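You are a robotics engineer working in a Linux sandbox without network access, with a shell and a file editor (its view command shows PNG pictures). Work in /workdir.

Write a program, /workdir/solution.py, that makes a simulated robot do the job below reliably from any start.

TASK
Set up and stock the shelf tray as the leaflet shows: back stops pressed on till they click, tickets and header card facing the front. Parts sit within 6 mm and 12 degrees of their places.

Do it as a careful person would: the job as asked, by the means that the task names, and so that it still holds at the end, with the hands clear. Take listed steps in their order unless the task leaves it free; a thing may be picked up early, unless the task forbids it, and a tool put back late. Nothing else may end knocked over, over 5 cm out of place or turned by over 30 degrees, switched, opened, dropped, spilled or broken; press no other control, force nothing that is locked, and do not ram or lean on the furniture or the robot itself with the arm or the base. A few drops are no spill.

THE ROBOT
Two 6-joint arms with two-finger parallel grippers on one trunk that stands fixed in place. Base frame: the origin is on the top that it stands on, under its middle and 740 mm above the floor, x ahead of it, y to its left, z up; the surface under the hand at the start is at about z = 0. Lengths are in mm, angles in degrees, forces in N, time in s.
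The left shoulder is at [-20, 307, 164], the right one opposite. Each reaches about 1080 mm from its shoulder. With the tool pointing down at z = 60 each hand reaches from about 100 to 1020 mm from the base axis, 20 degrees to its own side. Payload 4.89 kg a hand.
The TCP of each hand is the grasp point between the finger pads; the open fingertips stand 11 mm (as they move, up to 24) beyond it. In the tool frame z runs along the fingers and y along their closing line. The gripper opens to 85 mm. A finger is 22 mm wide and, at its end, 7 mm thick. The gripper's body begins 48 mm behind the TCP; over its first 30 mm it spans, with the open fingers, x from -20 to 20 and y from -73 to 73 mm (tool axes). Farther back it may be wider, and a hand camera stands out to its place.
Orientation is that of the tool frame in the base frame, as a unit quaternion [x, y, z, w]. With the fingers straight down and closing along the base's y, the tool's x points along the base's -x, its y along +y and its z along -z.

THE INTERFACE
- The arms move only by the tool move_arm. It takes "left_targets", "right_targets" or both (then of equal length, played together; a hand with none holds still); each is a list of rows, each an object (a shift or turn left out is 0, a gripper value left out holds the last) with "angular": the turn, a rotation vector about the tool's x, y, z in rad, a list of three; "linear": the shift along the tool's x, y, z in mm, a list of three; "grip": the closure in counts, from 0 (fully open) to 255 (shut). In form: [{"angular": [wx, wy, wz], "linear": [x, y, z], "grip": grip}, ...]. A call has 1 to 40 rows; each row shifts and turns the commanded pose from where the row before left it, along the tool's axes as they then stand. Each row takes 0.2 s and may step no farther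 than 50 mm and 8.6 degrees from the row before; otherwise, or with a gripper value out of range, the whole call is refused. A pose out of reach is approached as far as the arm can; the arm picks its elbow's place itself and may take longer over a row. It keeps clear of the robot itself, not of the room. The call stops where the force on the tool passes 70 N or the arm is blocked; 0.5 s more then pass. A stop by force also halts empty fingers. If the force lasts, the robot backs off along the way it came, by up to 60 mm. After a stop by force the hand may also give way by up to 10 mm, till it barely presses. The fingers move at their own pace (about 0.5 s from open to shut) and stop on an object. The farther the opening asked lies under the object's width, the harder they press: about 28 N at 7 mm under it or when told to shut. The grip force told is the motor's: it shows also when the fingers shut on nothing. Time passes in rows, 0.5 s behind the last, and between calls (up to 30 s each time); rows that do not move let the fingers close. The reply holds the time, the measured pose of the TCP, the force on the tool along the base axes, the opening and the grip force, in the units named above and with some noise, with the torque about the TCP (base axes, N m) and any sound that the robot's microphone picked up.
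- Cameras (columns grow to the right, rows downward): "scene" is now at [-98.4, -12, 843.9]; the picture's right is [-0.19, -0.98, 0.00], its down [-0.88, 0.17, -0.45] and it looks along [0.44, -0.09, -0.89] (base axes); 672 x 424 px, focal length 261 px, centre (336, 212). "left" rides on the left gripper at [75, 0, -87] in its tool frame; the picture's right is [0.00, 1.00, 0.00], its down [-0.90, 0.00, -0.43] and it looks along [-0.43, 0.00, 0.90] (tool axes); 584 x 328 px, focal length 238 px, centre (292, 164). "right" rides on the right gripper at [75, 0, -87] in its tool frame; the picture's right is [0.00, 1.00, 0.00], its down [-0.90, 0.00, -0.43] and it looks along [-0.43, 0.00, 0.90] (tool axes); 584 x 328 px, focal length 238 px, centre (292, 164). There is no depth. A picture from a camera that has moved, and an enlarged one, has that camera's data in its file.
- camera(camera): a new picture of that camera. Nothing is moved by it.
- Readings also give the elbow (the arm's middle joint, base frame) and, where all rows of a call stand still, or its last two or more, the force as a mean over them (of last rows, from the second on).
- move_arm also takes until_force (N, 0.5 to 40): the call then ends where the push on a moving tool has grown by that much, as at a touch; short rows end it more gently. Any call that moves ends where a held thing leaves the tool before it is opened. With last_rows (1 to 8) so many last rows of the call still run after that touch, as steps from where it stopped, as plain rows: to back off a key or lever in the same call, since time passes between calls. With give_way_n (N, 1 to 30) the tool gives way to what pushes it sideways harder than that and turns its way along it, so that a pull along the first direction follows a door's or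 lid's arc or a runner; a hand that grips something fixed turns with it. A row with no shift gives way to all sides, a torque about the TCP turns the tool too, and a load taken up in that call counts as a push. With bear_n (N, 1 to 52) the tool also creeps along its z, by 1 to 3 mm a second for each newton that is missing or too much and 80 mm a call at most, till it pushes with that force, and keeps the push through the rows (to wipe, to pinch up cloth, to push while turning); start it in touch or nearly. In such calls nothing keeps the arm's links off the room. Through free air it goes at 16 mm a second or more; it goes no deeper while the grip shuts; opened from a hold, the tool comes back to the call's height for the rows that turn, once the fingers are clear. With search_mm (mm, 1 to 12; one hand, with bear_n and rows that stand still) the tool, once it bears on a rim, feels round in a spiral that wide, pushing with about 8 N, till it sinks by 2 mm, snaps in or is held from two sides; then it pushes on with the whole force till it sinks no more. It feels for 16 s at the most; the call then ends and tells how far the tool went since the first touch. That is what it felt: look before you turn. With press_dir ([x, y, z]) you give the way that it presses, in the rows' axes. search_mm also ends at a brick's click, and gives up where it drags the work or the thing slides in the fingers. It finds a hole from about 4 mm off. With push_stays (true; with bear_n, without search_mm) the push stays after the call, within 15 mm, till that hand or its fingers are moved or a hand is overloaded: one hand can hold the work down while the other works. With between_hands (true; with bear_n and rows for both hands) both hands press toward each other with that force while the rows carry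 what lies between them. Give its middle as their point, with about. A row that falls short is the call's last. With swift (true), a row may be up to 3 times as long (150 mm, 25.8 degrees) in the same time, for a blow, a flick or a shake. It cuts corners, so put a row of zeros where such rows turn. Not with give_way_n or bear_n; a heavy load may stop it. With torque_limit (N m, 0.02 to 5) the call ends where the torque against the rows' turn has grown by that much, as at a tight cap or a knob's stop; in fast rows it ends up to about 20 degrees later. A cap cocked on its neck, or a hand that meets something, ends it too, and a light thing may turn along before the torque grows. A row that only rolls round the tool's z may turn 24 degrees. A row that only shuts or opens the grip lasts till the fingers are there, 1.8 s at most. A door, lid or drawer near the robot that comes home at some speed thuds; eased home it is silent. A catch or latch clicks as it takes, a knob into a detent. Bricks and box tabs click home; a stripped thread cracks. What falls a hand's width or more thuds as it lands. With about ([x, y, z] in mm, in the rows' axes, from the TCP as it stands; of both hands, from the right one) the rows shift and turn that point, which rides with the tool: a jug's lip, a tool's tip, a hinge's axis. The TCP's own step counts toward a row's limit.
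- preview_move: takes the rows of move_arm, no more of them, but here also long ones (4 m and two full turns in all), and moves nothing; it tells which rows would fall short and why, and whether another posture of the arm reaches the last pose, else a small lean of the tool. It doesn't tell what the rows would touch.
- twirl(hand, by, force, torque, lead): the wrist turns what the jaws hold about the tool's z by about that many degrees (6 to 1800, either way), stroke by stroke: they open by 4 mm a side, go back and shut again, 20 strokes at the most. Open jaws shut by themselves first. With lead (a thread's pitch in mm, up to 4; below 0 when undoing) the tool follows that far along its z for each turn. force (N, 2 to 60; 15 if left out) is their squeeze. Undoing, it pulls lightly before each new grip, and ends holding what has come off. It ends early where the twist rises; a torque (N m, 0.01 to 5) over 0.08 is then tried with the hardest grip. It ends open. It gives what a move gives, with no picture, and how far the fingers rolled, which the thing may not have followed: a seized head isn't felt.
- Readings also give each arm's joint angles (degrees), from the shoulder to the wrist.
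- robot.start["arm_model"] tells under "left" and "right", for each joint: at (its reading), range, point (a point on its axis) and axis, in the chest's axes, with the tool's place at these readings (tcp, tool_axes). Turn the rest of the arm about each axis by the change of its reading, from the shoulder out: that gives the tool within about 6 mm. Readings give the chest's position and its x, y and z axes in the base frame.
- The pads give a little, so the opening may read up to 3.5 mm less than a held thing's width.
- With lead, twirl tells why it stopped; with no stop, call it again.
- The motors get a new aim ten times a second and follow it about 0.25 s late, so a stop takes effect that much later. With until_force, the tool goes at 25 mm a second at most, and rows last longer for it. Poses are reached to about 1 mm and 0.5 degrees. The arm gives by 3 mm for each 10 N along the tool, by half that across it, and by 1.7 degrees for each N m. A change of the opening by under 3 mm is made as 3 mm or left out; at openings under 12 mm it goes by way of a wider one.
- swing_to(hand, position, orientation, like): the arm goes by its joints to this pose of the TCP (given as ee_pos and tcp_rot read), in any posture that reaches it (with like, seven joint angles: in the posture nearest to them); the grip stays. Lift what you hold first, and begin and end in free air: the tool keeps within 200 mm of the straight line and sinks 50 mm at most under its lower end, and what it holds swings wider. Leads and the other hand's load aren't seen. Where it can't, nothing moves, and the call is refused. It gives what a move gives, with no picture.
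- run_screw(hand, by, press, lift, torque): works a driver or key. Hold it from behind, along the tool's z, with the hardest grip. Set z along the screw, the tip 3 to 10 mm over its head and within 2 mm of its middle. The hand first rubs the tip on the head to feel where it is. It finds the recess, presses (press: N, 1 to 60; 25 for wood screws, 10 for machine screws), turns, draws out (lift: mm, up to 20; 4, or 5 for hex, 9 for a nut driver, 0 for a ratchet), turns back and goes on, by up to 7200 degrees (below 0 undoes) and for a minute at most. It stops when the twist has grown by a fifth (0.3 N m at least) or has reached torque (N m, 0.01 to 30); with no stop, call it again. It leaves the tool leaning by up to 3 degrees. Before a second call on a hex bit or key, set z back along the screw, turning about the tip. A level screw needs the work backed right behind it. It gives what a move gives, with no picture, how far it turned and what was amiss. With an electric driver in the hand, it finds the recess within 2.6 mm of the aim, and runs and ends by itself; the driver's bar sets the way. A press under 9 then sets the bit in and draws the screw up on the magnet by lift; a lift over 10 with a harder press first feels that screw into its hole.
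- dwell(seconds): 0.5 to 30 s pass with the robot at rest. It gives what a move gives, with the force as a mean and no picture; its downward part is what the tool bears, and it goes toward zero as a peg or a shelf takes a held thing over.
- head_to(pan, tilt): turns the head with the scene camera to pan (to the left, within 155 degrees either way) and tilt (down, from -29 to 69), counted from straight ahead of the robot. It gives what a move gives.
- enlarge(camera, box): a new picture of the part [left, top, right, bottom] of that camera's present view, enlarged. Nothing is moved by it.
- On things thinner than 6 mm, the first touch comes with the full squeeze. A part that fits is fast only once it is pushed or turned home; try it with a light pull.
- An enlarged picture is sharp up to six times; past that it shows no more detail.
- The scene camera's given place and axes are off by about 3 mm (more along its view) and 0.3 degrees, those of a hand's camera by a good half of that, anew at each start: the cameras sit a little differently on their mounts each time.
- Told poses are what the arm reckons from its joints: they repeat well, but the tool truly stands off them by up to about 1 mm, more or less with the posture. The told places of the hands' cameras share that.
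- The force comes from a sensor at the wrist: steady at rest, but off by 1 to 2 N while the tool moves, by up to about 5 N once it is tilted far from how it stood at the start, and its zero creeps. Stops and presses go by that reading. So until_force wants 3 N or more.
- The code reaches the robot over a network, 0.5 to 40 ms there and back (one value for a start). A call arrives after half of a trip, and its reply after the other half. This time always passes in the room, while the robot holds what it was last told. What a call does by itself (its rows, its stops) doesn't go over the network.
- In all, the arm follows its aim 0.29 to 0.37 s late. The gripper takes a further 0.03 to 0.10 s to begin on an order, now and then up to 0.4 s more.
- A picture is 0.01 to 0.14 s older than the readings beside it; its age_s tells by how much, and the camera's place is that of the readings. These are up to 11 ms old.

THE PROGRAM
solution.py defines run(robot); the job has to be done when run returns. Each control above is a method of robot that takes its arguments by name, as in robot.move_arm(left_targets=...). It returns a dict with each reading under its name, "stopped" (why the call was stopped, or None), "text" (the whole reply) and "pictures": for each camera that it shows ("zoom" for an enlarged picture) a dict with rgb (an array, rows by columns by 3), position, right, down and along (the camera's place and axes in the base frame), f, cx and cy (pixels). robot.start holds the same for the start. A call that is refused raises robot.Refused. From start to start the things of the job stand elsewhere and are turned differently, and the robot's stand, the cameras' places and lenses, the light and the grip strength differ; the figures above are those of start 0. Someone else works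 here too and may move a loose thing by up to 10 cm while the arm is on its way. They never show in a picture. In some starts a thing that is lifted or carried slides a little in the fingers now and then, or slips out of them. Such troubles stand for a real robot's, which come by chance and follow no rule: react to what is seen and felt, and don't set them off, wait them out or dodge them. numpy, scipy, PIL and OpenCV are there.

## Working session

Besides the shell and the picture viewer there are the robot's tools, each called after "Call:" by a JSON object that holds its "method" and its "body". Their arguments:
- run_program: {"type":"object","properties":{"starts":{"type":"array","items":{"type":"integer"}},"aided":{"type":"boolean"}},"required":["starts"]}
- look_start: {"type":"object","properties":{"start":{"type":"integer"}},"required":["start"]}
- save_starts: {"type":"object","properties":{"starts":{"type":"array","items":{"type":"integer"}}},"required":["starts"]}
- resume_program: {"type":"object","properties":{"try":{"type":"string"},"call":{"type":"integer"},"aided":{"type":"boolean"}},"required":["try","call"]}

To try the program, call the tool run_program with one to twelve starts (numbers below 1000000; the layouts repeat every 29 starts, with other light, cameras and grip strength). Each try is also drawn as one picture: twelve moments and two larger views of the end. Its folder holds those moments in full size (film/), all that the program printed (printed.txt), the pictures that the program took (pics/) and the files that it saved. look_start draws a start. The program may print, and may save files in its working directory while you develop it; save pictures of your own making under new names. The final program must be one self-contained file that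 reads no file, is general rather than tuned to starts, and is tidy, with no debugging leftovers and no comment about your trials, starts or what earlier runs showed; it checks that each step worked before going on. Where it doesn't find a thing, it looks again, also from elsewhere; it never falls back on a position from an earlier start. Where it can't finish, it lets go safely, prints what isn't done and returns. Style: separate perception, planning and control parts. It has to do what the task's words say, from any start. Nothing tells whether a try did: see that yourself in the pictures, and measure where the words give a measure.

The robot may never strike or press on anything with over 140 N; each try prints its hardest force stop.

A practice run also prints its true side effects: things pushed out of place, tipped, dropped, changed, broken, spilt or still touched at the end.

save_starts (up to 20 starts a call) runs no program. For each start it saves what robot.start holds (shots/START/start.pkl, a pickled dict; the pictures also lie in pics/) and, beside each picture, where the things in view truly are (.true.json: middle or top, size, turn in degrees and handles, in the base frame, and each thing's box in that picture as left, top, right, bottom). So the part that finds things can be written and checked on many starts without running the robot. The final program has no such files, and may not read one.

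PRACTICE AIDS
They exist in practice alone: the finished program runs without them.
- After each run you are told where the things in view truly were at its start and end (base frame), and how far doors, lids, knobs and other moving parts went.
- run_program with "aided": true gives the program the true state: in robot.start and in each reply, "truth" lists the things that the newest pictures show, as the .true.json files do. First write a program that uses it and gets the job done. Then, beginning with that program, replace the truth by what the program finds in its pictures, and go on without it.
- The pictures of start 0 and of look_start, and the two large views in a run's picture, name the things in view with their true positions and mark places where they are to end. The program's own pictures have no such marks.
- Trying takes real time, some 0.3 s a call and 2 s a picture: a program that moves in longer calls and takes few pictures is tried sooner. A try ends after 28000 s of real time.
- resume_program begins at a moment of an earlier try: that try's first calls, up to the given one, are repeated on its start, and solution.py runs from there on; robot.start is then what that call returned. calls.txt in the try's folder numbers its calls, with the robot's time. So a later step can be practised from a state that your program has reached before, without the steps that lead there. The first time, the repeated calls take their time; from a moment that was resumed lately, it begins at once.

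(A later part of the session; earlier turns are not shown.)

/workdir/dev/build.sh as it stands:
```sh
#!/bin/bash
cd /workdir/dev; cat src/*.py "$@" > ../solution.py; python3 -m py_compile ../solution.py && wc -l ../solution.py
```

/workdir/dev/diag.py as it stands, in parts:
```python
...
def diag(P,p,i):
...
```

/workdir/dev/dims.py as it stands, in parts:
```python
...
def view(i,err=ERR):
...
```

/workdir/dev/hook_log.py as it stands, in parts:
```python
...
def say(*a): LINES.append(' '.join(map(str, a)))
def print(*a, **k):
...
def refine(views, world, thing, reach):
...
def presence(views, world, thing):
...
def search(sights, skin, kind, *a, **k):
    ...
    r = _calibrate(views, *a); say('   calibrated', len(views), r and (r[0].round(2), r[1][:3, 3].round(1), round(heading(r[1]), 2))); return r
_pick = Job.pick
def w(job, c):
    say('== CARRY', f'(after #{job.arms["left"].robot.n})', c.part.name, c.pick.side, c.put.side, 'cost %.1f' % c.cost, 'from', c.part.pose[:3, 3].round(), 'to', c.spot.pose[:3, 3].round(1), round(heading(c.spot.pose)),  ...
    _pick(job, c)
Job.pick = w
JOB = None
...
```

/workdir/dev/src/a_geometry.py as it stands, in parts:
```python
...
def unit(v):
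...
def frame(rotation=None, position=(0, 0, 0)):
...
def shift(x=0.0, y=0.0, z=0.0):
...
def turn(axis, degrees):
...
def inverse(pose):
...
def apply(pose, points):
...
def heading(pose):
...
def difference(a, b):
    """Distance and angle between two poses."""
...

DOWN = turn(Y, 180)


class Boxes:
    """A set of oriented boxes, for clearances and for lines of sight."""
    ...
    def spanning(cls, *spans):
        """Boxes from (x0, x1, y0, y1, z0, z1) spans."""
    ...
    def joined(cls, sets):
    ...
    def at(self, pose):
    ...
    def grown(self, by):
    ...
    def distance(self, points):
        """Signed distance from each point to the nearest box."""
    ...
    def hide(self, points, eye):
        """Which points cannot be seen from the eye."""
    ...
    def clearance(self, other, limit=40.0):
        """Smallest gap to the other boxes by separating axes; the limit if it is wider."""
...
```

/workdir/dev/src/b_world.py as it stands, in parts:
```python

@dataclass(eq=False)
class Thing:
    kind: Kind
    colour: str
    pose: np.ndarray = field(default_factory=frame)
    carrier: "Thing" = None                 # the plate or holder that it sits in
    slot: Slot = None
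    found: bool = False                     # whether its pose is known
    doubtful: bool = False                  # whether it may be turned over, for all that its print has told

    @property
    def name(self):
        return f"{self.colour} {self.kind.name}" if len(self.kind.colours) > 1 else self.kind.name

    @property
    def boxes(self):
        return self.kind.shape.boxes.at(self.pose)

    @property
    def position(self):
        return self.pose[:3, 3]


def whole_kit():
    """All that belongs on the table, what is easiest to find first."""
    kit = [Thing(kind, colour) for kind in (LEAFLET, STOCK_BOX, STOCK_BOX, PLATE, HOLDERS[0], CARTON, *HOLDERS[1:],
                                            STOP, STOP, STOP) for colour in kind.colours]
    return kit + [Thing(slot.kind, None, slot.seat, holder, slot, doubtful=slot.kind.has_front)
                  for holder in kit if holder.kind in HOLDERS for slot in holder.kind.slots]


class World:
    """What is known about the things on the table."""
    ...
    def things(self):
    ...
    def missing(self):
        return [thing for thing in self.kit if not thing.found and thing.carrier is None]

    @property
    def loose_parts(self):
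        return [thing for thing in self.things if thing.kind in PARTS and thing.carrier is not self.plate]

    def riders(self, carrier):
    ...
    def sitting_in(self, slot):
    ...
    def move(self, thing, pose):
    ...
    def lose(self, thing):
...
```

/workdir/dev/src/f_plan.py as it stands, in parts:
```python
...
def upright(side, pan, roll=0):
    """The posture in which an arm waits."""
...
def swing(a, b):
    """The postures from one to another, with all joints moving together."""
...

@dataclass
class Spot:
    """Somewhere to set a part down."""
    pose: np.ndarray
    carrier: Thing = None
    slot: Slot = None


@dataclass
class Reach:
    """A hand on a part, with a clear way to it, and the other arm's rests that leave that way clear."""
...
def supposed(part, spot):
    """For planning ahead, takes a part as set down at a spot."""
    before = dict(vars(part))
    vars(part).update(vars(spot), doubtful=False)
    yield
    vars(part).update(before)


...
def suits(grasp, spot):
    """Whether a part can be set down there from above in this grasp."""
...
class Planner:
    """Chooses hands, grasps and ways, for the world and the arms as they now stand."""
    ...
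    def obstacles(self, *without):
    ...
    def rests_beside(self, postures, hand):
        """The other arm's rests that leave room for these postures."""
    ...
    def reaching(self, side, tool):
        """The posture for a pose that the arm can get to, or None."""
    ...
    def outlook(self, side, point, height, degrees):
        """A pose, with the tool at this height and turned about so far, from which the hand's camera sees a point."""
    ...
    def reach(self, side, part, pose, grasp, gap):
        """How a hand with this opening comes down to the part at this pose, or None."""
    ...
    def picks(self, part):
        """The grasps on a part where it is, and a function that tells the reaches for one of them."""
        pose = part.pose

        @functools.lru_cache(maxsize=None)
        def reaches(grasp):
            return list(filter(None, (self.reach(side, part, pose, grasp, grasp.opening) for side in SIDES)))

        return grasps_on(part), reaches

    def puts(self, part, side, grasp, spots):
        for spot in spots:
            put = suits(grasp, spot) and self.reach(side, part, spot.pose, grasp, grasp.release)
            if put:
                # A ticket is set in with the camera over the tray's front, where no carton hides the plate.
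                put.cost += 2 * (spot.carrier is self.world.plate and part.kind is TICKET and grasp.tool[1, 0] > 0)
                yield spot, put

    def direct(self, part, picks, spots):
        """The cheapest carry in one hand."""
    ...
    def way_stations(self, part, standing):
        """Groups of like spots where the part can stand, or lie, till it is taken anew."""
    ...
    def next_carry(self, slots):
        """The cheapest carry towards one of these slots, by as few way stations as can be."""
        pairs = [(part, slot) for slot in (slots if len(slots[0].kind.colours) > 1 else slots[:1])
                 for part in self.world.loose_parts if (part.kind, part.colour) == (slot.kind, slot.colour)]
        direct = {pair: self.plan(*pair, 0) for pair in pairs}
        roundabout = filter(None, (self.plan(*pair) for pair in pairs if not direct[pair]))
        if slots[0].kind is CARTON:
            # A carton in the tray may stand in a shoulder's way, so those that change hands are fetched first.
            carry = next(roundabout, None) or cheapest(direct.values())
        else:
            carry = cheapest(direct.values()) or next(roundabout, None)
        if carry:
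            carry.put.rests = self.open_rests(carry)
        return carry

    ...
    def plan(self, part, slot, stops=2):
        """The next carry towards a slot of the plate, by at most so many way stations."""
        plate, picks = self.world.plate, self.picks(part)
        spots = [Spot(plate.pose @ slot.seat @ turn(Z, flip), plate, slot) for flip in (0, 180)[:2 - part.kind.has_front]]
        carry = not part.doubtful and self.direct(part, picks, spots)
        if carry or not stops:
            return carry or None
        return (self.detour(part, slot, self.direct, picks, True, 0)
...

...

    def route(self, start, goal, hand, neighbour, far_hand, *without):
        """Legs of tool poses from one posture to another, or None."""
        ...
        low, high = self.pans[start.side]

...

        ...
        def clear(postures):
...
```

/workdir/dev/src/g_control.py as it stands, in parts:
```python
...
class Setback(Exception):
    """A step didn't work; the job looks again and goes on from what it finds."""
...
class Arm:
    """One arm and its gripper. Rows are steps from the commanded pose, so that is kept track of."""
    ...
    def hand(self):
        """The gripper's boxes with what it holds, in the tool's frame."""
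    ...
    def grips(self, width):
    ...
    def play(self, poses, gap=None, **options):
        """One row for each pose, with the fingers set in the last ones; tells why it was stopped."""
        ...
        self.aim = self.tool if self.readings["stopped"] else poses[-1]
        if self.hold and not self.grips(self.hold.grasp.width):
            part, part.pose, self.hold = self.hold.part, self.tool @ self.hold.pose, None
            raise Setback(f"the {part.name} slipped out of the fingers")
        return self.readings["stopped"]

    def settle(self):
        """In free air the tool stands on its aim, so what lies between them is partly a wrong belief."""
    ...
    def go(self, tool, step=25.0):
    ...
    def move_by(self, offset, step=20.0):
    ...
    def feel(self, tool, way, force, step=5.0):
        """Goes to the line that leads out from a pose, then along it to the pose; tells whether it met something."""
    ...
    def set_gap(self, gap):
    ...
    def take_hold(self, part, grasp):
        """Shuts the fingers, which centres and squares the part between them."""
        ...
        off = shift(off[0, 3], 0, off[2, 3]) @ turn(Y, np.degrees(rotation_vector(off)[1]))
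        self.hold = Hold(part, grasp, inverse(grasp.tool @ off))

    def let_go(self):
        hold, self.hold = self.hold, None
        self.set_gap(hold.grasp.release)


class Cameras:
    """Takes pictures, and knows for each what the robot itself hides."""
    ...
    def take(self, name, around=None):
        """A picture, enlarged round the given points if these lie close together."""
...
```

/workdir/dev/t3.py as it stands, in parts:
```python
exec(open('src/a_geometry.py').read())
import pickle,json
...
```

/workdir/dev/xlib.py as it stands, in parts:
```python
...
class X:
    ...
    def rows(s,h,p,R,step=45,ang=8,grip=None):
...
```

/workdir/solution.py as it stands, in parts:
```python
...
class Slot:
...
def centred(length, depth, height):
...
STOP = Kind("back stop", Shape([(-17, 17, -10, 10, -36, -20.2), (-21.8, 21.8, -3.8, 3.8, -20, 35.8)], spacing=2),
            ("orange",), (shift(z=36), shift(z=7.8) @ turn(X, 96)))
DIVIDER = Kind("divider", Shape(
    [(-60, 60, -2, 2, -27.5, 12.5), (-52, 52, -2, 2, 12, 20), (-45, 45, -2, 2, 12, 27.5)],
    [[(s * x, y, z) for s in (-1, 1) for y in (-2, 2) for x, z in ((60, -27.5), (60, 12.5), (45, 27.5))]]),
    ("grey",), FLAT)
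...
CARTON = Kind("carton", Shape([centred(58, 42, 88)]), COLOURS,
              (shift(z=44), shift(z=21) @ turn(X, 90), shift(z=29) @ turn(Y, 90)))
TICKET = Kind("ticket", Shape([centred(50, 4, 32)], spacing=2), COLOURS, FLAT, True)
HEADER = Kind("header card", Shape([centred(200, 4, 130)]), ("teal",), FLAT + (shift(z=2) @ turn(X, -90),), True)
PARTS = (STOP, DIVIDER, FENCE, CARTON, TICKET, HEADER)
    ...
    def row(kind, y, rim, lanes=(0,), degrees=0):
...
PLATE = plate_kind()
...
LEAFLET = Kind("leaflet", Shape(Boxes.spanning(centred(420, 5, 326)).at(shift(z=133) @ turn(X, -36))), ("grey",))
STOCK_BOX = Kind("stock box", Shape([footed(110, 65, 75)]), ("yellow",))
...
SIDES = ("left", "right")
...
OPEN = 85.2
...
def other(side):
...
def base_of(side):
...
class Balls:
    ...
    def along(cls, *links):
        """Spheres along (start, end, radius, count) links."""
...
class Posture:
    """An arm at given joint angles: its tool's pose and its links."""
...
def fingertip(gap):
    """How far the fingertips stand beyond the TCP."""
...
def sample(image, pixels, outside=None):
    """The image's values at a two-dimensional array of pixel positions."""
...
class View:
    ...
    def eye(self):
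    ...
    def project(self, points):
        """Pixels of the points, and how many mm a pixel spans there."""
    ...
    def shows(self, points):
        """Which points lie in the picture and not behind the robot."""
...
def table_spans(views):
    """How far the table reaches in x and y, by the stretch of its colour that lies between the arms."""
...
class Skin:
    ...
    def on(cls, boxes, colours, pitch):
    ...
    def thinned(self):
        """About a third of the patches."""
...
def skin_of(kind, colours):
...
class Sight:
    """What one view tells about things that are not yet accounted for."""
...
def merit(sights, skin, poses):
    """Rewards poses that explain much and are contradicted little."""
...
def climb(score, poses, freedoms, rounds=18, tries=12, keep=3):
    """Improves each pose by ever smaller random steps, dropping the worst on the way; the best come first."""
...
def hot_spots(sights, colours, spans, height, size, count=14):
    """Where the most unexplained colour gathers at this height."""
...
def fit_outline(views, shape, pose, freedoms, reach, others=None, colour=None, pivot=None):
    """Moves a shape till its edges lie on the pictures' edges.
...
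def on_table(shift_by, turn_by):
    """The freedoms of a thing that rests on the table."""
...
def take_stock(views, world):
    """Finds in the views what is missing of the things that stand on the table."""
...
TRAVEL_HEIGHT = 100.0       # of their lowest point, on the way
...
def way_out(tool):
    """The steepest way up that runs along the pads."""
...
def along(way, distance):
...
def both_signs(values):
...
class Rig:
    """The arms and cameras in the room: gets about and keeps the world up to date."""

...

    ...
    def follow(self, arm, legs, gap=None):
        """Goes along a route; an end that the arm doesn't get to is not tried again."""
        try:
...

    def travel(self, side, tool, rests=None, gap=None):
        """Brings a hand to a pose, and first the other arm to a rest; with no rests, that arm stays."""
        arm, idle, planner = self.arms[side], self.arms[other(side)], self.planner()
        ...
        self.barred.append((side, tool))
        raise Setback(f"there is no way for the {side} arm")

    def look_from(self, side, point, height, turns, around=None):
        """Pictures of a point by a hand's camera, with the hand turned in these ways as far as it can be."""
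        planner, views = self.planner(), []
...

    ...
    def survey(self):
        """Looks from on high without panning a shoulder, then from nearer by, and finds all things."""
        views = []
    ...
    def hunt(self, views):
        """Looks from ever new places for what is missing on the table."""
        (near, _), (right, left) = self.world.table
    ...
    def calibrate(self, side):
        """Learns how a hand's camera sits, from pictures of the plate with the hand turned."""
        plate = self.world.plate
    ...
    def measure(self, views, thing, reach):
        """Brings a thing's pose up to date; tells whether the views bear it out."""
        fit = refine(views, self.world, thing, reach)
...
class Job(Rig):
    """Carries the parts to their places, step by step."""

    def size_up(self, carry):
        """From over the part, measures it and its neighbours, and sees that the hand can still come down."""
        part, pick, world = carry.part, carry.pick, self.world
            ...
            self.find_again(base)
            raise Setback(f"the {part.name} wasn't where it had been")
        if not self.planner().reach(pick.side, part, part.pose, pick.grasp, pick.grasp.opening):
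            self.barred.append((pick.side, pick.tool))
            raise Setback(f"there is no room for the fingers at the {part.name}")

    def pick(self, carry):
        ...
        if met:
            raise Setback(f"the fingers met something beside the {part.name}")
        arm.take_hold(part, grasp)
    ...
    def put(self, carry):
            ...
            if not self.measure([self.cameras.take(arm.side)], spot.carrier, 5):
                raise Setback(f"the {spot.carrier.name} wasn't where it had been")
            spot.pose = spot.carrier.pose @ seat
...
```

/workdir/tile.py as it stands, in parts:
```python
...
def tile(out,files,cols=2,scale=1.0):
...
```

View /tmp/f.png

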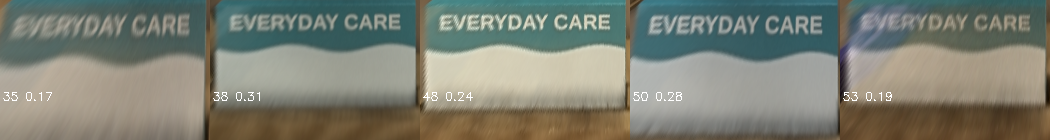

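```bash
cd /workdir/dev; cp -r src old/src_ctx5 && python3 - <<'EOF'
import re
def sub(f, a, b):
    s=open(f).read(); assert s.count(a)==1,(f,a,s.count(a)); open(f,'w').write(s.replace(a,b))
f='src/b_world.py'
sub(f,'''    doubtful: bool = False                  # whether it may be turned over, for all that its print has told
''','''    doubtful: bool = False                  # whether it has to be looked at before it goes into the tray
    hold: "Hold" = None                     # while it is in a hand
''')
sub(f,'''        return [thing for thing in self.kit if not thing.found and thing.carrier is None]

    @property
    def loose_parts(self):
        return [thing for thing in self.things if thing.kind in PARTS and thing.carrier is not self.plate]
''','''        return [thing for thing in self.kit if not (thing.found or thing.carrier or thing.hold)]

    @property
    def loose_parts(self):
        return [thing for thing in self.kit if thing.kind in PARTS and (thing.found or thing.hold) and not self.in_place(thing)]

    def in_place(self, part):
        """Whether a part sits in the tray as the leaflet shows."""
        if part.carrier is not self.plate or part.colour != part.slot.colour or part.doubtful:
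            return False
        offsets = [difference(seat, part.pose) for seat in self.seats(part.slot)]
        return any(distance < 4 and degrees < 7 for distance, degrees in offsets)

    def seats(self, slot):
        """The right poses for a part in a slot of the plate."""
        return [self.plate.pose @ slot.seat @ flip for flip in FLIPS[:1 if slot.kind.has_front else 2]]

    def open_slots(self, slots):
        return [slot for slot in slots if not any(part.slot is slot and self.in_place(part) for part in self.kit)]
''')
sub('src/a_geometry.py','DOWN = turn(Y, 180)\n','DOWN = turn(Y, 180)\nFLIPS = (frame(), turn(Z, 180), turn(X, 180), turn(Y, 180))     # the turns that a box doesn\'t show\n')
f='src/f_plan.py'
sub(f,"vars(part).update(vars(spot), doubtful=False)","vars(part).update(vars(spot), found=True, doubtful=False, hold=None)")
sub(f,'''        pose = part.pose

        @functools''','''        pose, hold = part.pose, part.hold
        if hold:
            return [hold.grasp], lambda grasp: [Reach(hold.side, grasp, pose @ grasp.tool, [], 0)]

        @functools''')
sub(f,'''            put = suits(grasp, spot) and self.reach(side, part, spot.pose, grasp, grasp.release)
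''','''            put = suits(grasp, spot) and self.vacant(part, spot) and self.reach(side, part, spot.pose, grasp, grasp.release)
''')
sub(f,'''    def puts(self, part, side, grasp, spots):
''','''    def vacant(self, part, spot):
        """Whether no stray part lies in the way down to a spot."""
        strays = Boxes.joined(thing.boxes for thing in self.world.things
                              if thing.kind in PARTS and thing is not part and not self.world.in_place(thing))
        return all(part.kind.shape.boxes.at(shift(z=up) @ spot.pose).clearance(strays) > 0 for up in (0, part.kind.height))

    def puts(self, part, side, grasp, spots):
''')
sub(f,'''        pairs = [(part, slot) for slot in (slots if len(slots[0].kind.colours) > 1 else slots[:1])
                 for part in self.world.loose_parts if (part.kind, part.colour) == (slot.kind, slot.colour)]
''','''        parts = [part for part in self.world.kit if part.hold] or self.world.loose_parts
        pairs = [(part, slot) for slot in (slots if len(slots[0].kind.colours) > 1 else slots[:1])
                 for part in parts if (part.kind, part.colour) == (slot.kind, slot.colour)]
''')
sub(f,'''        spots = [Spot(plate.pose @ slot.seat @ turn(Z, flip), plate, slot) for flip in (0, 180)[:2 - part.kind.has_front]]
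''','''        spots = [Spot(seat, plate, slot) for seat in self.world.seats(slot)]
''')
sub(f,'''    def route(self,''','''    def set_down(self, part):
        """A carry of a held part to any spot where it stays."""
        stations = self.way_stations(part, True) + self.way_stations(part, False)
        return next(filter(None, (self.direct(part, self.picks(part), spots) for spots in stations)), None)

    def route(self,''')
f='src/g_control.py'
sub(f,'''@dataclass
class Hold:
    part: Thing
''','''@dataclass(eq=False)
class Hold:
    side: str
    part: Thing
''')
sub(f,'''        if self.hold and not self.grips(self.hold.grasp.width):
            part, part.pose, self.hold = self.hold.part, self.tool @ self.hold.pose, None
            raise Setback(f"the {part.name} slipped out of the fingers")
        return self.readings["stopped"]
''','''        if self.hold:
            self.hold.part.pose = self.tool @ self.hold.pose
            if not self.grips(self.hold.grasp.width):
                raise Setback(f"the {self.forget_hold().part.name} slipped out of the fingers")
        return self.readings["stopped"]
''')
sub(f,'''        self.hold = Hold(part, grasp, inverse(grasp.tool @ off))

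    def let_go(self):
        hold, self.hold = self.hold, None
        self.set_gap(hold.grasp.release)
''','''        self.hold = part.hold = Hold(self.side, part, grasp, inverse(grasp.tool @ off))
        part.carrier, part.slot, part.found = None, None, False

    def forget_hold(self):
        hold, self.hold = self.hold, None
        if hold.part.hold is hold:
            hold.part.hold = None
        return hold

    def let_go(self):
        self.set_gap(self.forget_hold().grasp.release)
''')
EOF
cat > src/e_track.py <<'EOF'


def anyhow(shift_by, turn_by):
    """The freedoms of a part that leans on others."""
    return np.diag([shift_by] * 3 + [turn_by] * 3)


def free_seats(world, part):
    """Wherever the part may have dropped in. A back stop sits only where it was pressed on."""
    return [Spot(carrier.pose @ slot.seat, carrier, slot) for carrier in world.things for slot in carrier.kind.slots
            if slot is part.slot or slot.kind is part.kind is not STOP and not world.sitting_in(slot)]


def search_fallen(views, world, part):
    """By its colour, the likeliest pose of a part that may lie or lean anyhow near where it last was."""
    sights, skin = [Sight(view, world, [part]) for view in views], skin_of(part.kind, (part.colour,))
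    shape, spans = part.kind.shape, part.position[:2, None] + (-280, 280)
    random, size, count = np.random.default_rng(0), shape.size.max(), 20000
    spots = np.array([spot for z in (8, 35, 70) for spot in hot_spots(sights, (part.colour,), spans, z, size, 4)])
    poses = np.tile(np.eye(4), (count, 1, 1))
    angles = random.normal(size=(count, 3)) * (999, 10 if size > 100 else 999, 999)
    poses[:, :3, :3] = Rotation.from_euler("ZYX", angles, degrees=True).as_matrix()
    poses[:, :3, 3] = random.choice(spots, count) + random.normal(0, size / 8, (count, 3))
    poses[:, 2, 3] = random.exponential(10, count) - (poses[:, 2, :3] @ shape.corners.T).min(1)
    starts = [*poses[np.argsort(-merit(sights, skin.thinned(), poses))[:40]], part.pose,
              search(sights, skin, part.kind, spans).pose] + [seat.pose for seat in free_seats(world, part)]

    def score(poses):
        sunk = np.maximum(-(poses[:, 2, :3] @ shape.corners.T + poses[:, 2, 3:]).min(1) - 1, 0)
        return merit(sights, skin, poses) - sunk * skin.area / 20

    best = climb(score, np.array(starts), anyhow(size / 16, 8), 24)[0]
    return climb(score, np.array([best @ flip for flip in FLIPS]), anyhow(size / 24, 5), 24, keep=4)[0]


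def fit_part(views, world, part, pose, freedoms):
    return fit_outline(views, part.kind.shape, pose, freedoms, 5, world.obstacles(part), (part.colour,))


def likely_poses(views, world, part):
    """Where a lost part may be, in a slot or anyhow; the poses that the most edges bear out come first."""
    near = [view for view in views if view.lens.trust == 1] or views
    fits = [fit_part(near, world, part, seat.pose, on_table(3, 2)) for seat in free_seats(world, part)]
    fits = [fit for fit in fits if fit.support > 0.4]
    fits.append(fit_part(near, world, part, search_fallen(views, world, part), anyhow(3, 3)))
    return [fit.pose for fit in sorted(fits, key=lambda fit: -fit.support * fit.count)]


def levelled(pose, like):
    """The pose with the tilt and height of another, or None if they differ much."""
    axis = np.cross(like[2, :3], pose[2, :3])
    degrees = np.degrees(np.arctan2(np.linalg.norm(axis), like[2, :3] @ pose[2, :3]))
    if degrees < 4 and abs(pose[2, 3] - like[2, 3]) < 3:
        return shift(z=like[2, 3] - pose[2, 3]) @ pose @ turn(unit(axis), degrees)
    return None


def least_moved(kind, pose, last):
    """Of the poses that look alike, the one that a part most likely took if it toppled over its foot."""
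    def effort(pose):
        feet = apply(pose, -kind.height / 2 * Z) - apply(last, -kind.height / 2 * Z)
        return np.linalg.norm(feet[:2]) + difference(pose, last)[1] / 10 - 20 * pose[2, 2]

    return min((pose @ flip for flip in FLIPS[:2 if kind in (STOP, DIVIDER) else 4]), key=effort)


def fit_fallen(views, world, part, pose):
    """Fits a part to the edges in close views: the spot where it rests, and how well they bear that out."""
    def fitted(pose, freedoms):
        return fit_part(views, world, part, pose, freedoms)

    fit = max((fitted(fitted(pose @ flip, anyhow(3, 3)).pose, anyhow(1.5, 1.5))
               for flip in (FLIPS[::2] if part.kind is DIVIDER else FLIPS[:1])), key=lambda fit: fit.support)
    seats = [seat for seat in free_seats(world, part) if difference(seat.pose, fit.pose)[0] < 6]
    levels = (levelled(fit.pose, rest @ flip) for rest in [seat.pose for seat in seats] or part.kind.rests for flip in FLIPS)
    fit = next((fitted(level, on_table(2, 2)) for level in levels if level is not None), fit)
    spot = seats[0] if seats else Spot(fit.pose)
    spot.pose = least_moved(part.kind, fit.pose, part.pose)
    return spot, fit.support


def lettered(rows):
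    """Whether brightness goes up and down along a row."""
    trend = np.polynomial.polynomial.polyfit(np.arange(rows.shape[1]), rows.T, 2)
    return (rows - np.polynomial.polynomial.polyval(np.arange(rows.shape[1]), trend)).std(1).max() > 0.025


def dark_foot(rows):
    return rows[0].mean() < rows[-1].mean() - 0.15


def pale_foot(rows):
    return rows[0].mean() > rows[-1].mean() + 0.25


# What is printed on a part: a test, the face (turned so far from the front) and the patch on it (x0, x1, z0, z1).
PRINTS = {
    TICKET: [(lettered, 0, patch) for patch in ((-20, -8, 9, 13), (8, 20, 9, 13), (-12, 12, -1, 1))],
    HEADER: [(pale_foot, 0, (x, x + 50, -12, 58)) for x in (-80, -25, 30)],
    CARTON: [(dark_foot, degrees, (-14, 14, -40, 40)) for degrees in (0, 90, 180, 270)],
}


def print_votes(view, others, kind, pose):
    """How many printed patches the view shows as they should be at this pose, less those that it shows otherwise."""
    votes = 0
    for test, degrees, (x0, x1, z0, z1) in PRINTS[kind]:
        face = pose @ turn(Z, degrees) @ shift(y=-kind.shape.size[int(degrees % 180 == 0)] / 2)
        xs, zs = np.meshgrid(np.linspace(x0, x1, 25), np.linspace(z0, z1, 7))
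        points = apply(face, np.dstack([xs, 0 * xs, zs]))
        pixels, scale = view.project(points)
        corners = points[::3, ::6].reshape(-1, 3)
        if (unit(face[:3, 3] - view.eye) @ face[:3, 1] > 0.28 and scale.max() < (x1 - x0) / 15
                and view.shows(corners).all() and not others.hide(corners, view.eye).any()):
            votes += 1 if test(sample(view.tones, pixels).mean(2)) else -1
    return votes


def orient_by_print(views, world, part):
    """Turns a part's pose the way that its print speaks for; tells by how many votes, or 0 if that is open."""
    flips = {TICKET: FLIPS, HEADER: FLIPS[:2], CARTON: FLIPS[::2]}[part.kind]
    votes = [sum(print_votes(view, world.obstacles(part), part.kind, part.pose @ flip) for view in views) for flip in flips]
    part.pose = part.pose @ flips[np.argmax(votes)]
    return max(votes) - max(sorted(votes)[-2], 0) if max(votes) > 0 else 0
EOF
python3 - <<'EOF'
def sub(f, a, b):
    s=open(f).read(); assert s.count(a)==1,(f,a,s.count(a)); open(f,'w').write(s.replace(a,b))
import os; os.chdir('/workdir/dev')
spot='''@dataclass
class Spot:
    """Somewhere to set a part down."""
    pose: np.ndarray
    carrier: Thing = None
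    slot: Slot = None


'''
sub('src/f_plan.py',spot,'')
sub('src/b_world.py','def whole_kit():',spot.replace('Somewhere to set a part down.','Somewhere for a part to rest.')+'def whole_kit():')
EOF
cat > src/h_job.py <<'EOF'


# =====================================================================================
# THE JOB
# =====================================================================================

class Rig:
    """The arms and cameras in the room: gets about and keeps the world up to date."""

    def __init__(self, robot):
        readings = dict(robot.start)
        self.arms = {side: Arm(robot, side, readings) for side in SIDES}
        self.cameras = Cameras(robot, self.arms)
        self.world, self.barred = None, []

    def planner(self):
        return Planner(self.world, {side: arm.posture for side, arm in self.arms.items()}, self.barred)

    def follow(self, arm, legs, gap=None):
        """Goes along a route; an end that the arm doesn't get to is not tried again."""
        hold = arm.hold
        try:
            arm.follow(legs, gap)
        except Setback:
            if legs and arm.hold is hold:
                self.barred.append((arm.side, legs[-1][-1]))
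            raise

    def travel(self, side, tool, rests=None, gap=None):
        """Brings a hand to a pose, and first the other arm to a rest; with no rests, that arm stays."""
        arm, idle, planner = self.arms[side], self.arms[other(side)], self.planner()
        goal = Posture.reaching(side, tool)
        if goal and rests is None:
            rests = planner.rests_beside([goal], arm.hand)
        for rest in sorted(rests, key=lambda rest: abs(rest.joints[0] - idle.posture.joints[0])) or [idle.posture] if goal else ():
            there = np.abs(rest.joints - idle.posture.joints).max() < 3
            aside = [] if there else planner.route(idle.posture, rest, idle.hand, arm.posture, arm.hand)
            legs = None if aside is None else planner.route(arm.posture, goal, arm.hand, rest, idle.hand)
            if legs is not None:
                self.follow(idle, aside)
                self.follow(arm, legs, gap)
                return
        self.barred.append((side, tool))
        raise Setback(f"there is no way for the {side} arm")

    def look_from(self, side, point, height, turns, around=None):
        """Pictures of a point by a hand's camera, with the hand turned in these ways as far as it can be."""
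        arm, planner, views = self.arms[side], self.planner(), []
        postures = filter(None, (planner.outlook(side, point, height, degrees) for degrees in turns))
        now = arm.posture.joints[5]
        for posture in sorted(postures, key=lambda posture: -posture.joints[5] * now):
            with contextlib.suppress(Setback):
                self.travel(side, posture.tool, gap=None if arm.hold else OPEN)
                views.append(self.cameras.take(side, around))
        return views

    def look_at(self, point, height, turns, around=None):
        """The same by the nearer free hand, and by the other one if that gets less than half of the pictures."""
        views = []
        for side in sorted(SIDES, key=lambda side: (bool(self.arms[side].hold), np.linalg.norm(base_of(side) - point))):
            if 2 * len(views) < len(turns):
                views += self.look_from(side, point, height, turns, around)
        return views

    def scene_views(self):
        tiles = [Boxes.spanning((x - 220, x + 220, y - 250, y + 250, 0, 0)) for x in (150, 550) for y in (-450, 0, 450)]
        return [self.cameras.take("scene")] + [self.cameras.take("scene", tile.corners()) for tile in tiles]

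    def survey(self):
        """Looks from on high without panning a shoulder, then from nearer by, and finds all things."""
        views = []
        for side, arm in self.arms.items():
            arm.move_by(80 * Z)
            for roll in sorted((-120, 0, 120), key=lambda roll: -roll * arm.posture.joints[5]):
                arm.follow([[p.tool for p in swing(arm.posture, upright(side, arm.posture.joints[0], roll))]])
                views.append(self.cameras.take(side))
        views = self.scene_views() + views
        self.world = World(table_spans(views))
        take_stock(views, self.world)
        for side in SIDES:
            outward = 1 if side == "left" else -1
            middle = self.world.table[1].mean()
            for x, y, turns in ((430, 120, (0,)), (400, 400, (0,)), (180, 300, (180,))):
                views += self.look_from(side, (x, middle + outward * y), 400, turns)
        self.world = World(table_spans(views))
        take_stock(views, self.world)
        self.hunt(views)

    def hunt(self, views):
        """Looks from ever new places for what is missing on the table."""
        (near, _), (right, left) = self.world.table
        places = [(x, y, 0) for y in np.linspace(right + 250, left - 250, 4) for x in (near + 180, 500)]
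        for place, degrees in zip(places + places, itertools.cycle((90, 270, 180))):
            if all(thing.kind is STOCK_BOX for thing in self.world.missing):
                return
            views += self.look_at(place, 300, [degrees])
            take_stock(views, self.world)

    def calibrate(self, side):
        """Learns how a hand's camera sits, from pictures of the plate with the hand turned."""
        plate = self.world.plate
        views = self.look_from(side, plate.position, 230, (0, 180)) + self.look_from(side, plate.position, 130, (90, 270))
        result = calibrate(views, plate.pose, self.world.obstacles(plate))
        if result:
            self.cameras.lenses[side].error, pose = result
            self.world.move(plate, pose)

    def measure(self, views, thing, reach):
        """Brings a thing's pose up to date; tells whether the views bear it out."""
        fit = refine(views, self.world, thing, reach)
        if fit.support > 0.3:
            self.world.move(thing, fit.pose)
        return fit.support > 0.3

    def measure_round(self, views, part, distance):
        """Measures what stands on the table round a part, and looks for what has gone from there."""
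        for thing in self.world.things:
            if (thing is not part and not thing.carrier and thing.kind is not LEAFLET
                    and thing.boxes.distance(part.position[None])[0] < distance and not self.measure(views, thing, 6)):
                seen = presence(views, self.world, thing)
                if seen.share < 0 and seen.looks > 0.3:
                    self.world.lose(thing)

    def look_round(self, point):
        """Pictures of the table round a point, from all sides."""
        area = Boxes.spanning(centred(450, 450, 0)).at(shift(*point[:2]))
        return self.look_at(point, 220, (0, 120, 240)), self.cameras.take("scene", area.corners())

    def find_again(self, thing):
        """Looks for a thing round the place where it last was, then all over the table."""
        world = self.world
        world.lose(thing)
        near, far = self.look_round(thing.position)
        if thing.kind in PARTS:
            self.measure_round(near, thing, 160)
            self.pin_down(near + [far], thing)
        take_stock(near + [far], world)
        self.hunt(near + [far])

    def pin_down(self, views, part):
        """Looks closely at the places where a lost part may be."""
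        for pose in likely_poses(views, self.world, part)[:3]:
            close = self.look_at(pose[:3, 3], 170, (60, 180, 300), part.kind.shape.boxes.grown(20).at(pose).corners())
            spot, support = fit_fallen(close, self.world, part, pose)
            if support > 0.35:
                vars(part).update(vars(spot), found=True, doubtful=part.kind in PRINTS)
                return
        part.carrier, part.slot, part.doubtful = None, None, part.kind in PRINTS

    def read_print(self, part):
        """Looks at a part from one side after the other, till its print tells which way round it is."""
        facing, views, votes = heading(part.pose), [], 0
        for turned, back in ((90, 90), (-90, 90), (90, 0), (-90, 0), (45, 60), (-135, 60)):
            point = part.position - apply(turn(Z, facing + turned), back * X)
            new = self.look_at(point, 110 + 2 * part.position[2], [facing + turned], part.boxes.grown(15).corners())
            if new and self.measure(views + new, part, 7):
                views += new
                votes = orient_by_print(views, self.world, part)
            if votes >= (2 if part.kind.has_front else 1):
                break
        if not views:
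            self.find_again(part)
        part.doubtful = not views or not votes and part.kind.has_front and not part.slot


# Where a part is tried in its slot, along and across, from where that seems to be.
TRIALS = sorted(itertools.product(both_signs((0, 1.2, 2.4, 3.6, 4.8)), both_signs((0, 1.5, 3))),
                key=lambda offset: np.hypot(offset[0], 1.7 * offset[1]))[:27]


class Job(Rig):
    """Carries the parts to their places, step by step."""

    def size_up(self, carry):
        """From over the part, measures it and its neighbours, and sees that the hand can still come down."""
        part, pick, world = carry.part, carry.pick, self.world
        self.measure_round([self.cameras.take(pick.side)], part, 110)
        views = [self.cameras.take(pick.side, part.boxes.grown(18).corners())]
        seen = part.found and self.measure(views, part, 7) and presence(views, world, part)
        if not seen or seen.share < 0.2 and seen.looks > 0.05:
            self.retry(carry, part if part.found else part.carrier)
            raise Setback(f"the {part.name} wasn't where it had been")
        if not self.planner().reach(pick.side, part, part.pose, pick.grasp, pick.grasp.opening):
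            raise Setback(f"there is no room for the fingers at the {part.name}")

    def retry(self, carry, thing):
        """Finds a thing again after a failed pick; if it was where it was thought to be, the grasp is at fault."""
        before = thing.position
        self.find_again(thing)
        if np.linalg.norm(thing.position - before) < 3:
            self.barred.append((carry.pick.side, carry.pick.tool))

    def pick(self, carry):
        arm, part, grasp = self.arms[carry.pick.side], carry.part, carry.pick.grasp
        way = way_out(carry.pick.tool)
        self.travel(arm.side, along(way, 90) @ carry.pick.tool, carry.pick.rests, grasp.opening)
        self.size_up(carry)
        try:
            self.grip(arm, part, grasp, way)
        except Setback:
            arm.set_gap(grasp.opening)
            arm.move_by(60 * way, 8)
            self.retry(carry, part)
            raise
        arm.move_by(30 * way, 8)

    def grip(self, arm, part, grasp, way):
        """Feels its way down to a part and shuts the fingers. For a low grasp, it first feels for the ground."""
        tool = part.pose @ grasp.tool
        growth = (fingertip(grasp.width) - fingertip(grasp.opening)) * -(tool[:3, 2] @ way)
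        if arm.feel(along(way, growth + 8 if grasp.low else 0) @ tool, way, 6):
            raise Setback(f"the fingers met something beside the {part.name}")
        if grasp.low:
            touched = arm.feel(along(way, -growth - 3) @ tool, way, 4, 1.5)
            arm.go(along(way, growth + 0.6) @ arm.aim if touched else tool)
        arm.take_hold(part, grasp)

    def hand_over(self, carry):
        giver, taker, part, grasp = self.arms[carry.pick.side], self.arms[carry.put.side], carry.part, carry.put.grasp
        self.travel(giver.side, carry.meeting @ inverse(giver.hold.pose))
        tool = part.pose @ grasp.tool
        self.travel(taker.side, tool @ shift(z=-120), [], grasp.opening)
        try:
            if taker.feel(tool, -tool[:3, 2], 6):
                raise Setback(f"the fingers met something beside the {part.name}")
            taker.take_hold(part, grasp)
        except Setback:
            self.barred.append((taker.side, tool))
            taker.set_gap(grasp.opening)
            taker.go(tool @ shift(z=-120))
            raise
        giver.let_go()
        giver.go(giver.aim @ shift(z=-120))

    def touch(self, arm, pose, above=None):
        """Lowers the held part to a pose, first lifting it so far above that; tells how far short of it it ends."""
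        tool = pose @ inverse(arm.hold.pose)
        if above is not None:
            arm.move_by((above - (arm.aim - tool)[2, 3]) * Z, 8)
        arm.feel(shift(z=-4) @ tool, Z, 5, 1.5)
        return (arm.tool - tool)[2, 3]

    def feel_slide(self, arm, spot, most):
        """Finds how a part has slid and tipped in the fingers, by touching its slot's rim with it."""
        hold, (length, _, height) = arm.hold, arm.hold.part.kind.shape.size
        drops = []
        for pitch in (5, -5) if length > 100 else (0,):
            lift = spot.slot.rim + length / 2 * abs(np.sin(np.radians(pitch)))
            pose = spot.pose @ shift(0, -3.8, lift - height / 2) @ turn(Y, pitch) @ shift(z=height / 2)
            drops.append(self.touch(arm, pose, most + 3))
        if min(drops) > -3.5 or length > 100:
            pads = shift(*inverse(hold.pose)[:3, 3])
            tipped = pads @ turn(Y, np.degrees((drops[0] - drops[-1]) / length)) @ inverse(pads)
            sunk = apply(tipped, -height / 2 * Z)[2] + height / 2 + np.mean(drops)
            hold.pose = hold.pose @ shift(z=-sunk) @ tipped

    def lower(self, arm, spot):
        """Feels the held part down onto its spot."""
        part, rim = arm.hold.part, spot.slot.rim if spot.slot else 0
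        near = 9 if not rim else 3 if part.kind is STOP else 1.6
        arm.feel(shift(z=rim + 22) @ spot.pose @ inverse(arm.hold.pose), Z, 6)
        arm.settle()
        short = self.touch(arm, spot.pose)
        for count, offset in enumerate(TRIALS):
            if short < near:
                return
            if rim and count in (0, 7):
                self.feel_slide(arm, spot, short)
            short = self.touch(arm, spot.pose @ shift(*offset), max(rim, short if count or not rim else 0) + 3)
        if short >= near:
            part.doubtful = True
            arm.move_by(60 * Z, 10)
            raise Setback(f"the {part.name} didn't go into its place")

    def press(self, arm):
        """Pushes straight down on a back stop; tells whether it has clicked."""
        if not arm.clicked:
            arm.feel(shift(z=-14) @ arm.aim, Z, 36, 1.0)
            arm.play([arm.aim])
        return arm.clicked

    def press_on_top(self, arm, part):
        """The same with the shut fingertips."""
        top = shift(*apply(part.pose, part.kind.height / 2 * Z)) @ turn(Z, heading(arm.aim) + 90) @ DOWN
        self.travel(arm.side, shift(z=fingertip(0) + 25) @ top, [], 0)
        arm.feel(shift(z=fingertip(0) - 4) @ top, Z, 5, 1.5)
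        self.press(arm)
        arm.move_by(80 * Z, 15)

    def put(self, carry):
        arm, part, spot = self.arms[carry.put.side], carry.part, carry.spot
        over = shift(z=TRAVEL_HEIGHT + 2 - arm.hand.at(carry.put.tool).corners()[..., 2].min())
        self.travel(arm.side, over @ carry.put.tool, carry.put.rests)
        if spot.carrier:
            seat = inverse(spot.carrier.pose) @ spot.pose
            if not self.measure([self.cameras.take(arm.side)], spot.carrier, 5):
                self.barred.append((arm.side, carry.put.tool))
                self.find_again(spot.carrier)
                raise Setback(f"the {spot.carrier.name} wasn't where it had been")
            spot.pose = spot.carrier.pose @ seat
        arm.clicked = False
        self.lower(arm, spot)
        snaps = part.kind is STOP and spot.carrier
        if snaps:
            self.press(arm)
        arm.let_go()
        vars(part).update(vars(spot), found=True)
        arm.move_by(80 * Z, 15)
        if snaps and not arm.clicked:
            self.press_on_top(arm, part)
        if snaps and not arm.clicked:
            part.carrier, part.slot, part.found = None, None, False
            raise Setback(f"the {part.name} didn't click")

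    def carry_out(self, carry):
        if not carry.part.hold:
            self.pick(carry)
        if carry.meeting is not None:
            self.hand_over(carry)
        self.put(carry)

    def inspect(self, slots):
        """Looks at the parts in these slots from both front corners and from behind; tells whether all is well."""
        world, plate = self.world, self.world.plate
        views = self.look_at(plate.position, 200, heading(plate.pose) + np.array([50, 130, 270]))
        self.measure(views, plate, 4)
        for part in [part for part in world.riders(plate) if part.slot in slots]:
            fit = refine(views, world, part, 4)
            if fit.count > 40 and (fit.support < 0.3 or difference(fit.pose, plate.pose @ part.slot.seat)[0] > 3.5):
                self.find_again(part)
        return not world.open_slots(slots)

    def prepare(self, kind):
        """Finds what is lost, and looks at the parts of this kind that are in doubt."""
        for thing in self.world.missing:
            if not thing.found and thing.position.any() and thing.kind is not STOCK_BOX:
                self.find_again(thing)
        for part in self.world.things:
            if part.kind is kind and part.doubtful and kind in PRINTS:
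                self.read_print(part)
            elif part.kind is kind:
                part.doubtful = False

    def do_step(self, slots):
        """Fills the slots of one step of the leaflet; tells whether that has worked."""
        for _ in range(8 + 4 * len(slots)):
            try:
                self.prepare(slots[0].kind)
                empty = self.world.open_slots(slots)
                if not empty:
                    if self.inspect(slots):
                        return True
                    continue
                carry = self.world.plate.found and self.planner().next_carry(empty)
                if carry:
                    self.carry_out(carry)
                elif self.barred:
                    self.barred.clear()
                else:
                    break
            except Setback as setback:
                print(f"Setback: {setback}.")
        return False

    def let_go_safely(self):
        for arm in self.arms.values():
            with contextlib.suppress(Setback):
                carry = arm.hold and self.planner().set_down(arm.hold.part)
                if carry:
                    self.put(carry)
            with contextlib.suppress(Setback):
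                if arm.hold:
                    arm.feel(shift(z=-arm.aim[2, 3]) @ arm.aim, Z, 5)
                    arm.let_go()
                    arm.move_by(100 * Z)

    def run(self):
        self.survey()
        for side in SIDES if self.world.plate.found else ():
            self.calibrate(side)
        steps = [list(slots) for _, slots in itertools.groupby(PLATE.slots, lambda slot: slot.kind)]
        if all(self.do_step(slots) for slots in steps) and not self.inspect(PLATE.slots):
            all(self.do_step(slots) for slots in steps if self.world.open_slots(slots))
        self.let_go_safely()
        undone = [Thing(slot.kind, slot.colour).name for slot in self.world.open_slots(PLATE.slots)]
        print("Not in place: " + ", ".join(undone) if undone else "The tray is set up and stocked.")


def run(robot):
    Job(robot).run()
EOF
python3 - <<'EOF'
def sub(f, a, b):
    s=open(f).read(); assert s.count(a)==1,(f,a,s.count(a)); open(f,'w').write(s.replace(a,b))
f='/workdir/dev/hook_log.py'
sub(f,'''_pick = Job.pick
def w(job, c):''','''_touch, _fit_fallen, _orient = Job.touch, fit_fallen, orient_by_print
def touch(job, arm, pose, above=None):
    r = _touch(job, arm, pose, above); say('   short %.1f' % r); return r
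Job.touch = touch
def fit_fallen(views, world, part, pose):
    sp, sup = _fit_fallen(views, world, part, pose); say('   fallen', part.name, len(views), sp.pose[:3, 3].round(1), 'up', sp.pose[:3, 2].round(2), 'head', round(heading(sp.pose)), sp.carrier and sp.carrier.name, 'sup %.2f' % sup); return sp, sup
def orient_by_print(views, world, part):
    r = _orient(views, world, part); say('   print', part.name, len(views), 'votes', r, 'head', round(heading(part.pose)), 'up %.2f' % part.pose[2, 2]); return r
_pick = Job.carry_out
def w(job, c):''')
sub(f,"Job.pick = w","Job.carry_out = w")
EOF
./build.sh hook_log.py; cp ../solution.py /tmp/sol_a.py
```

```text
2335 ../solution.py
```

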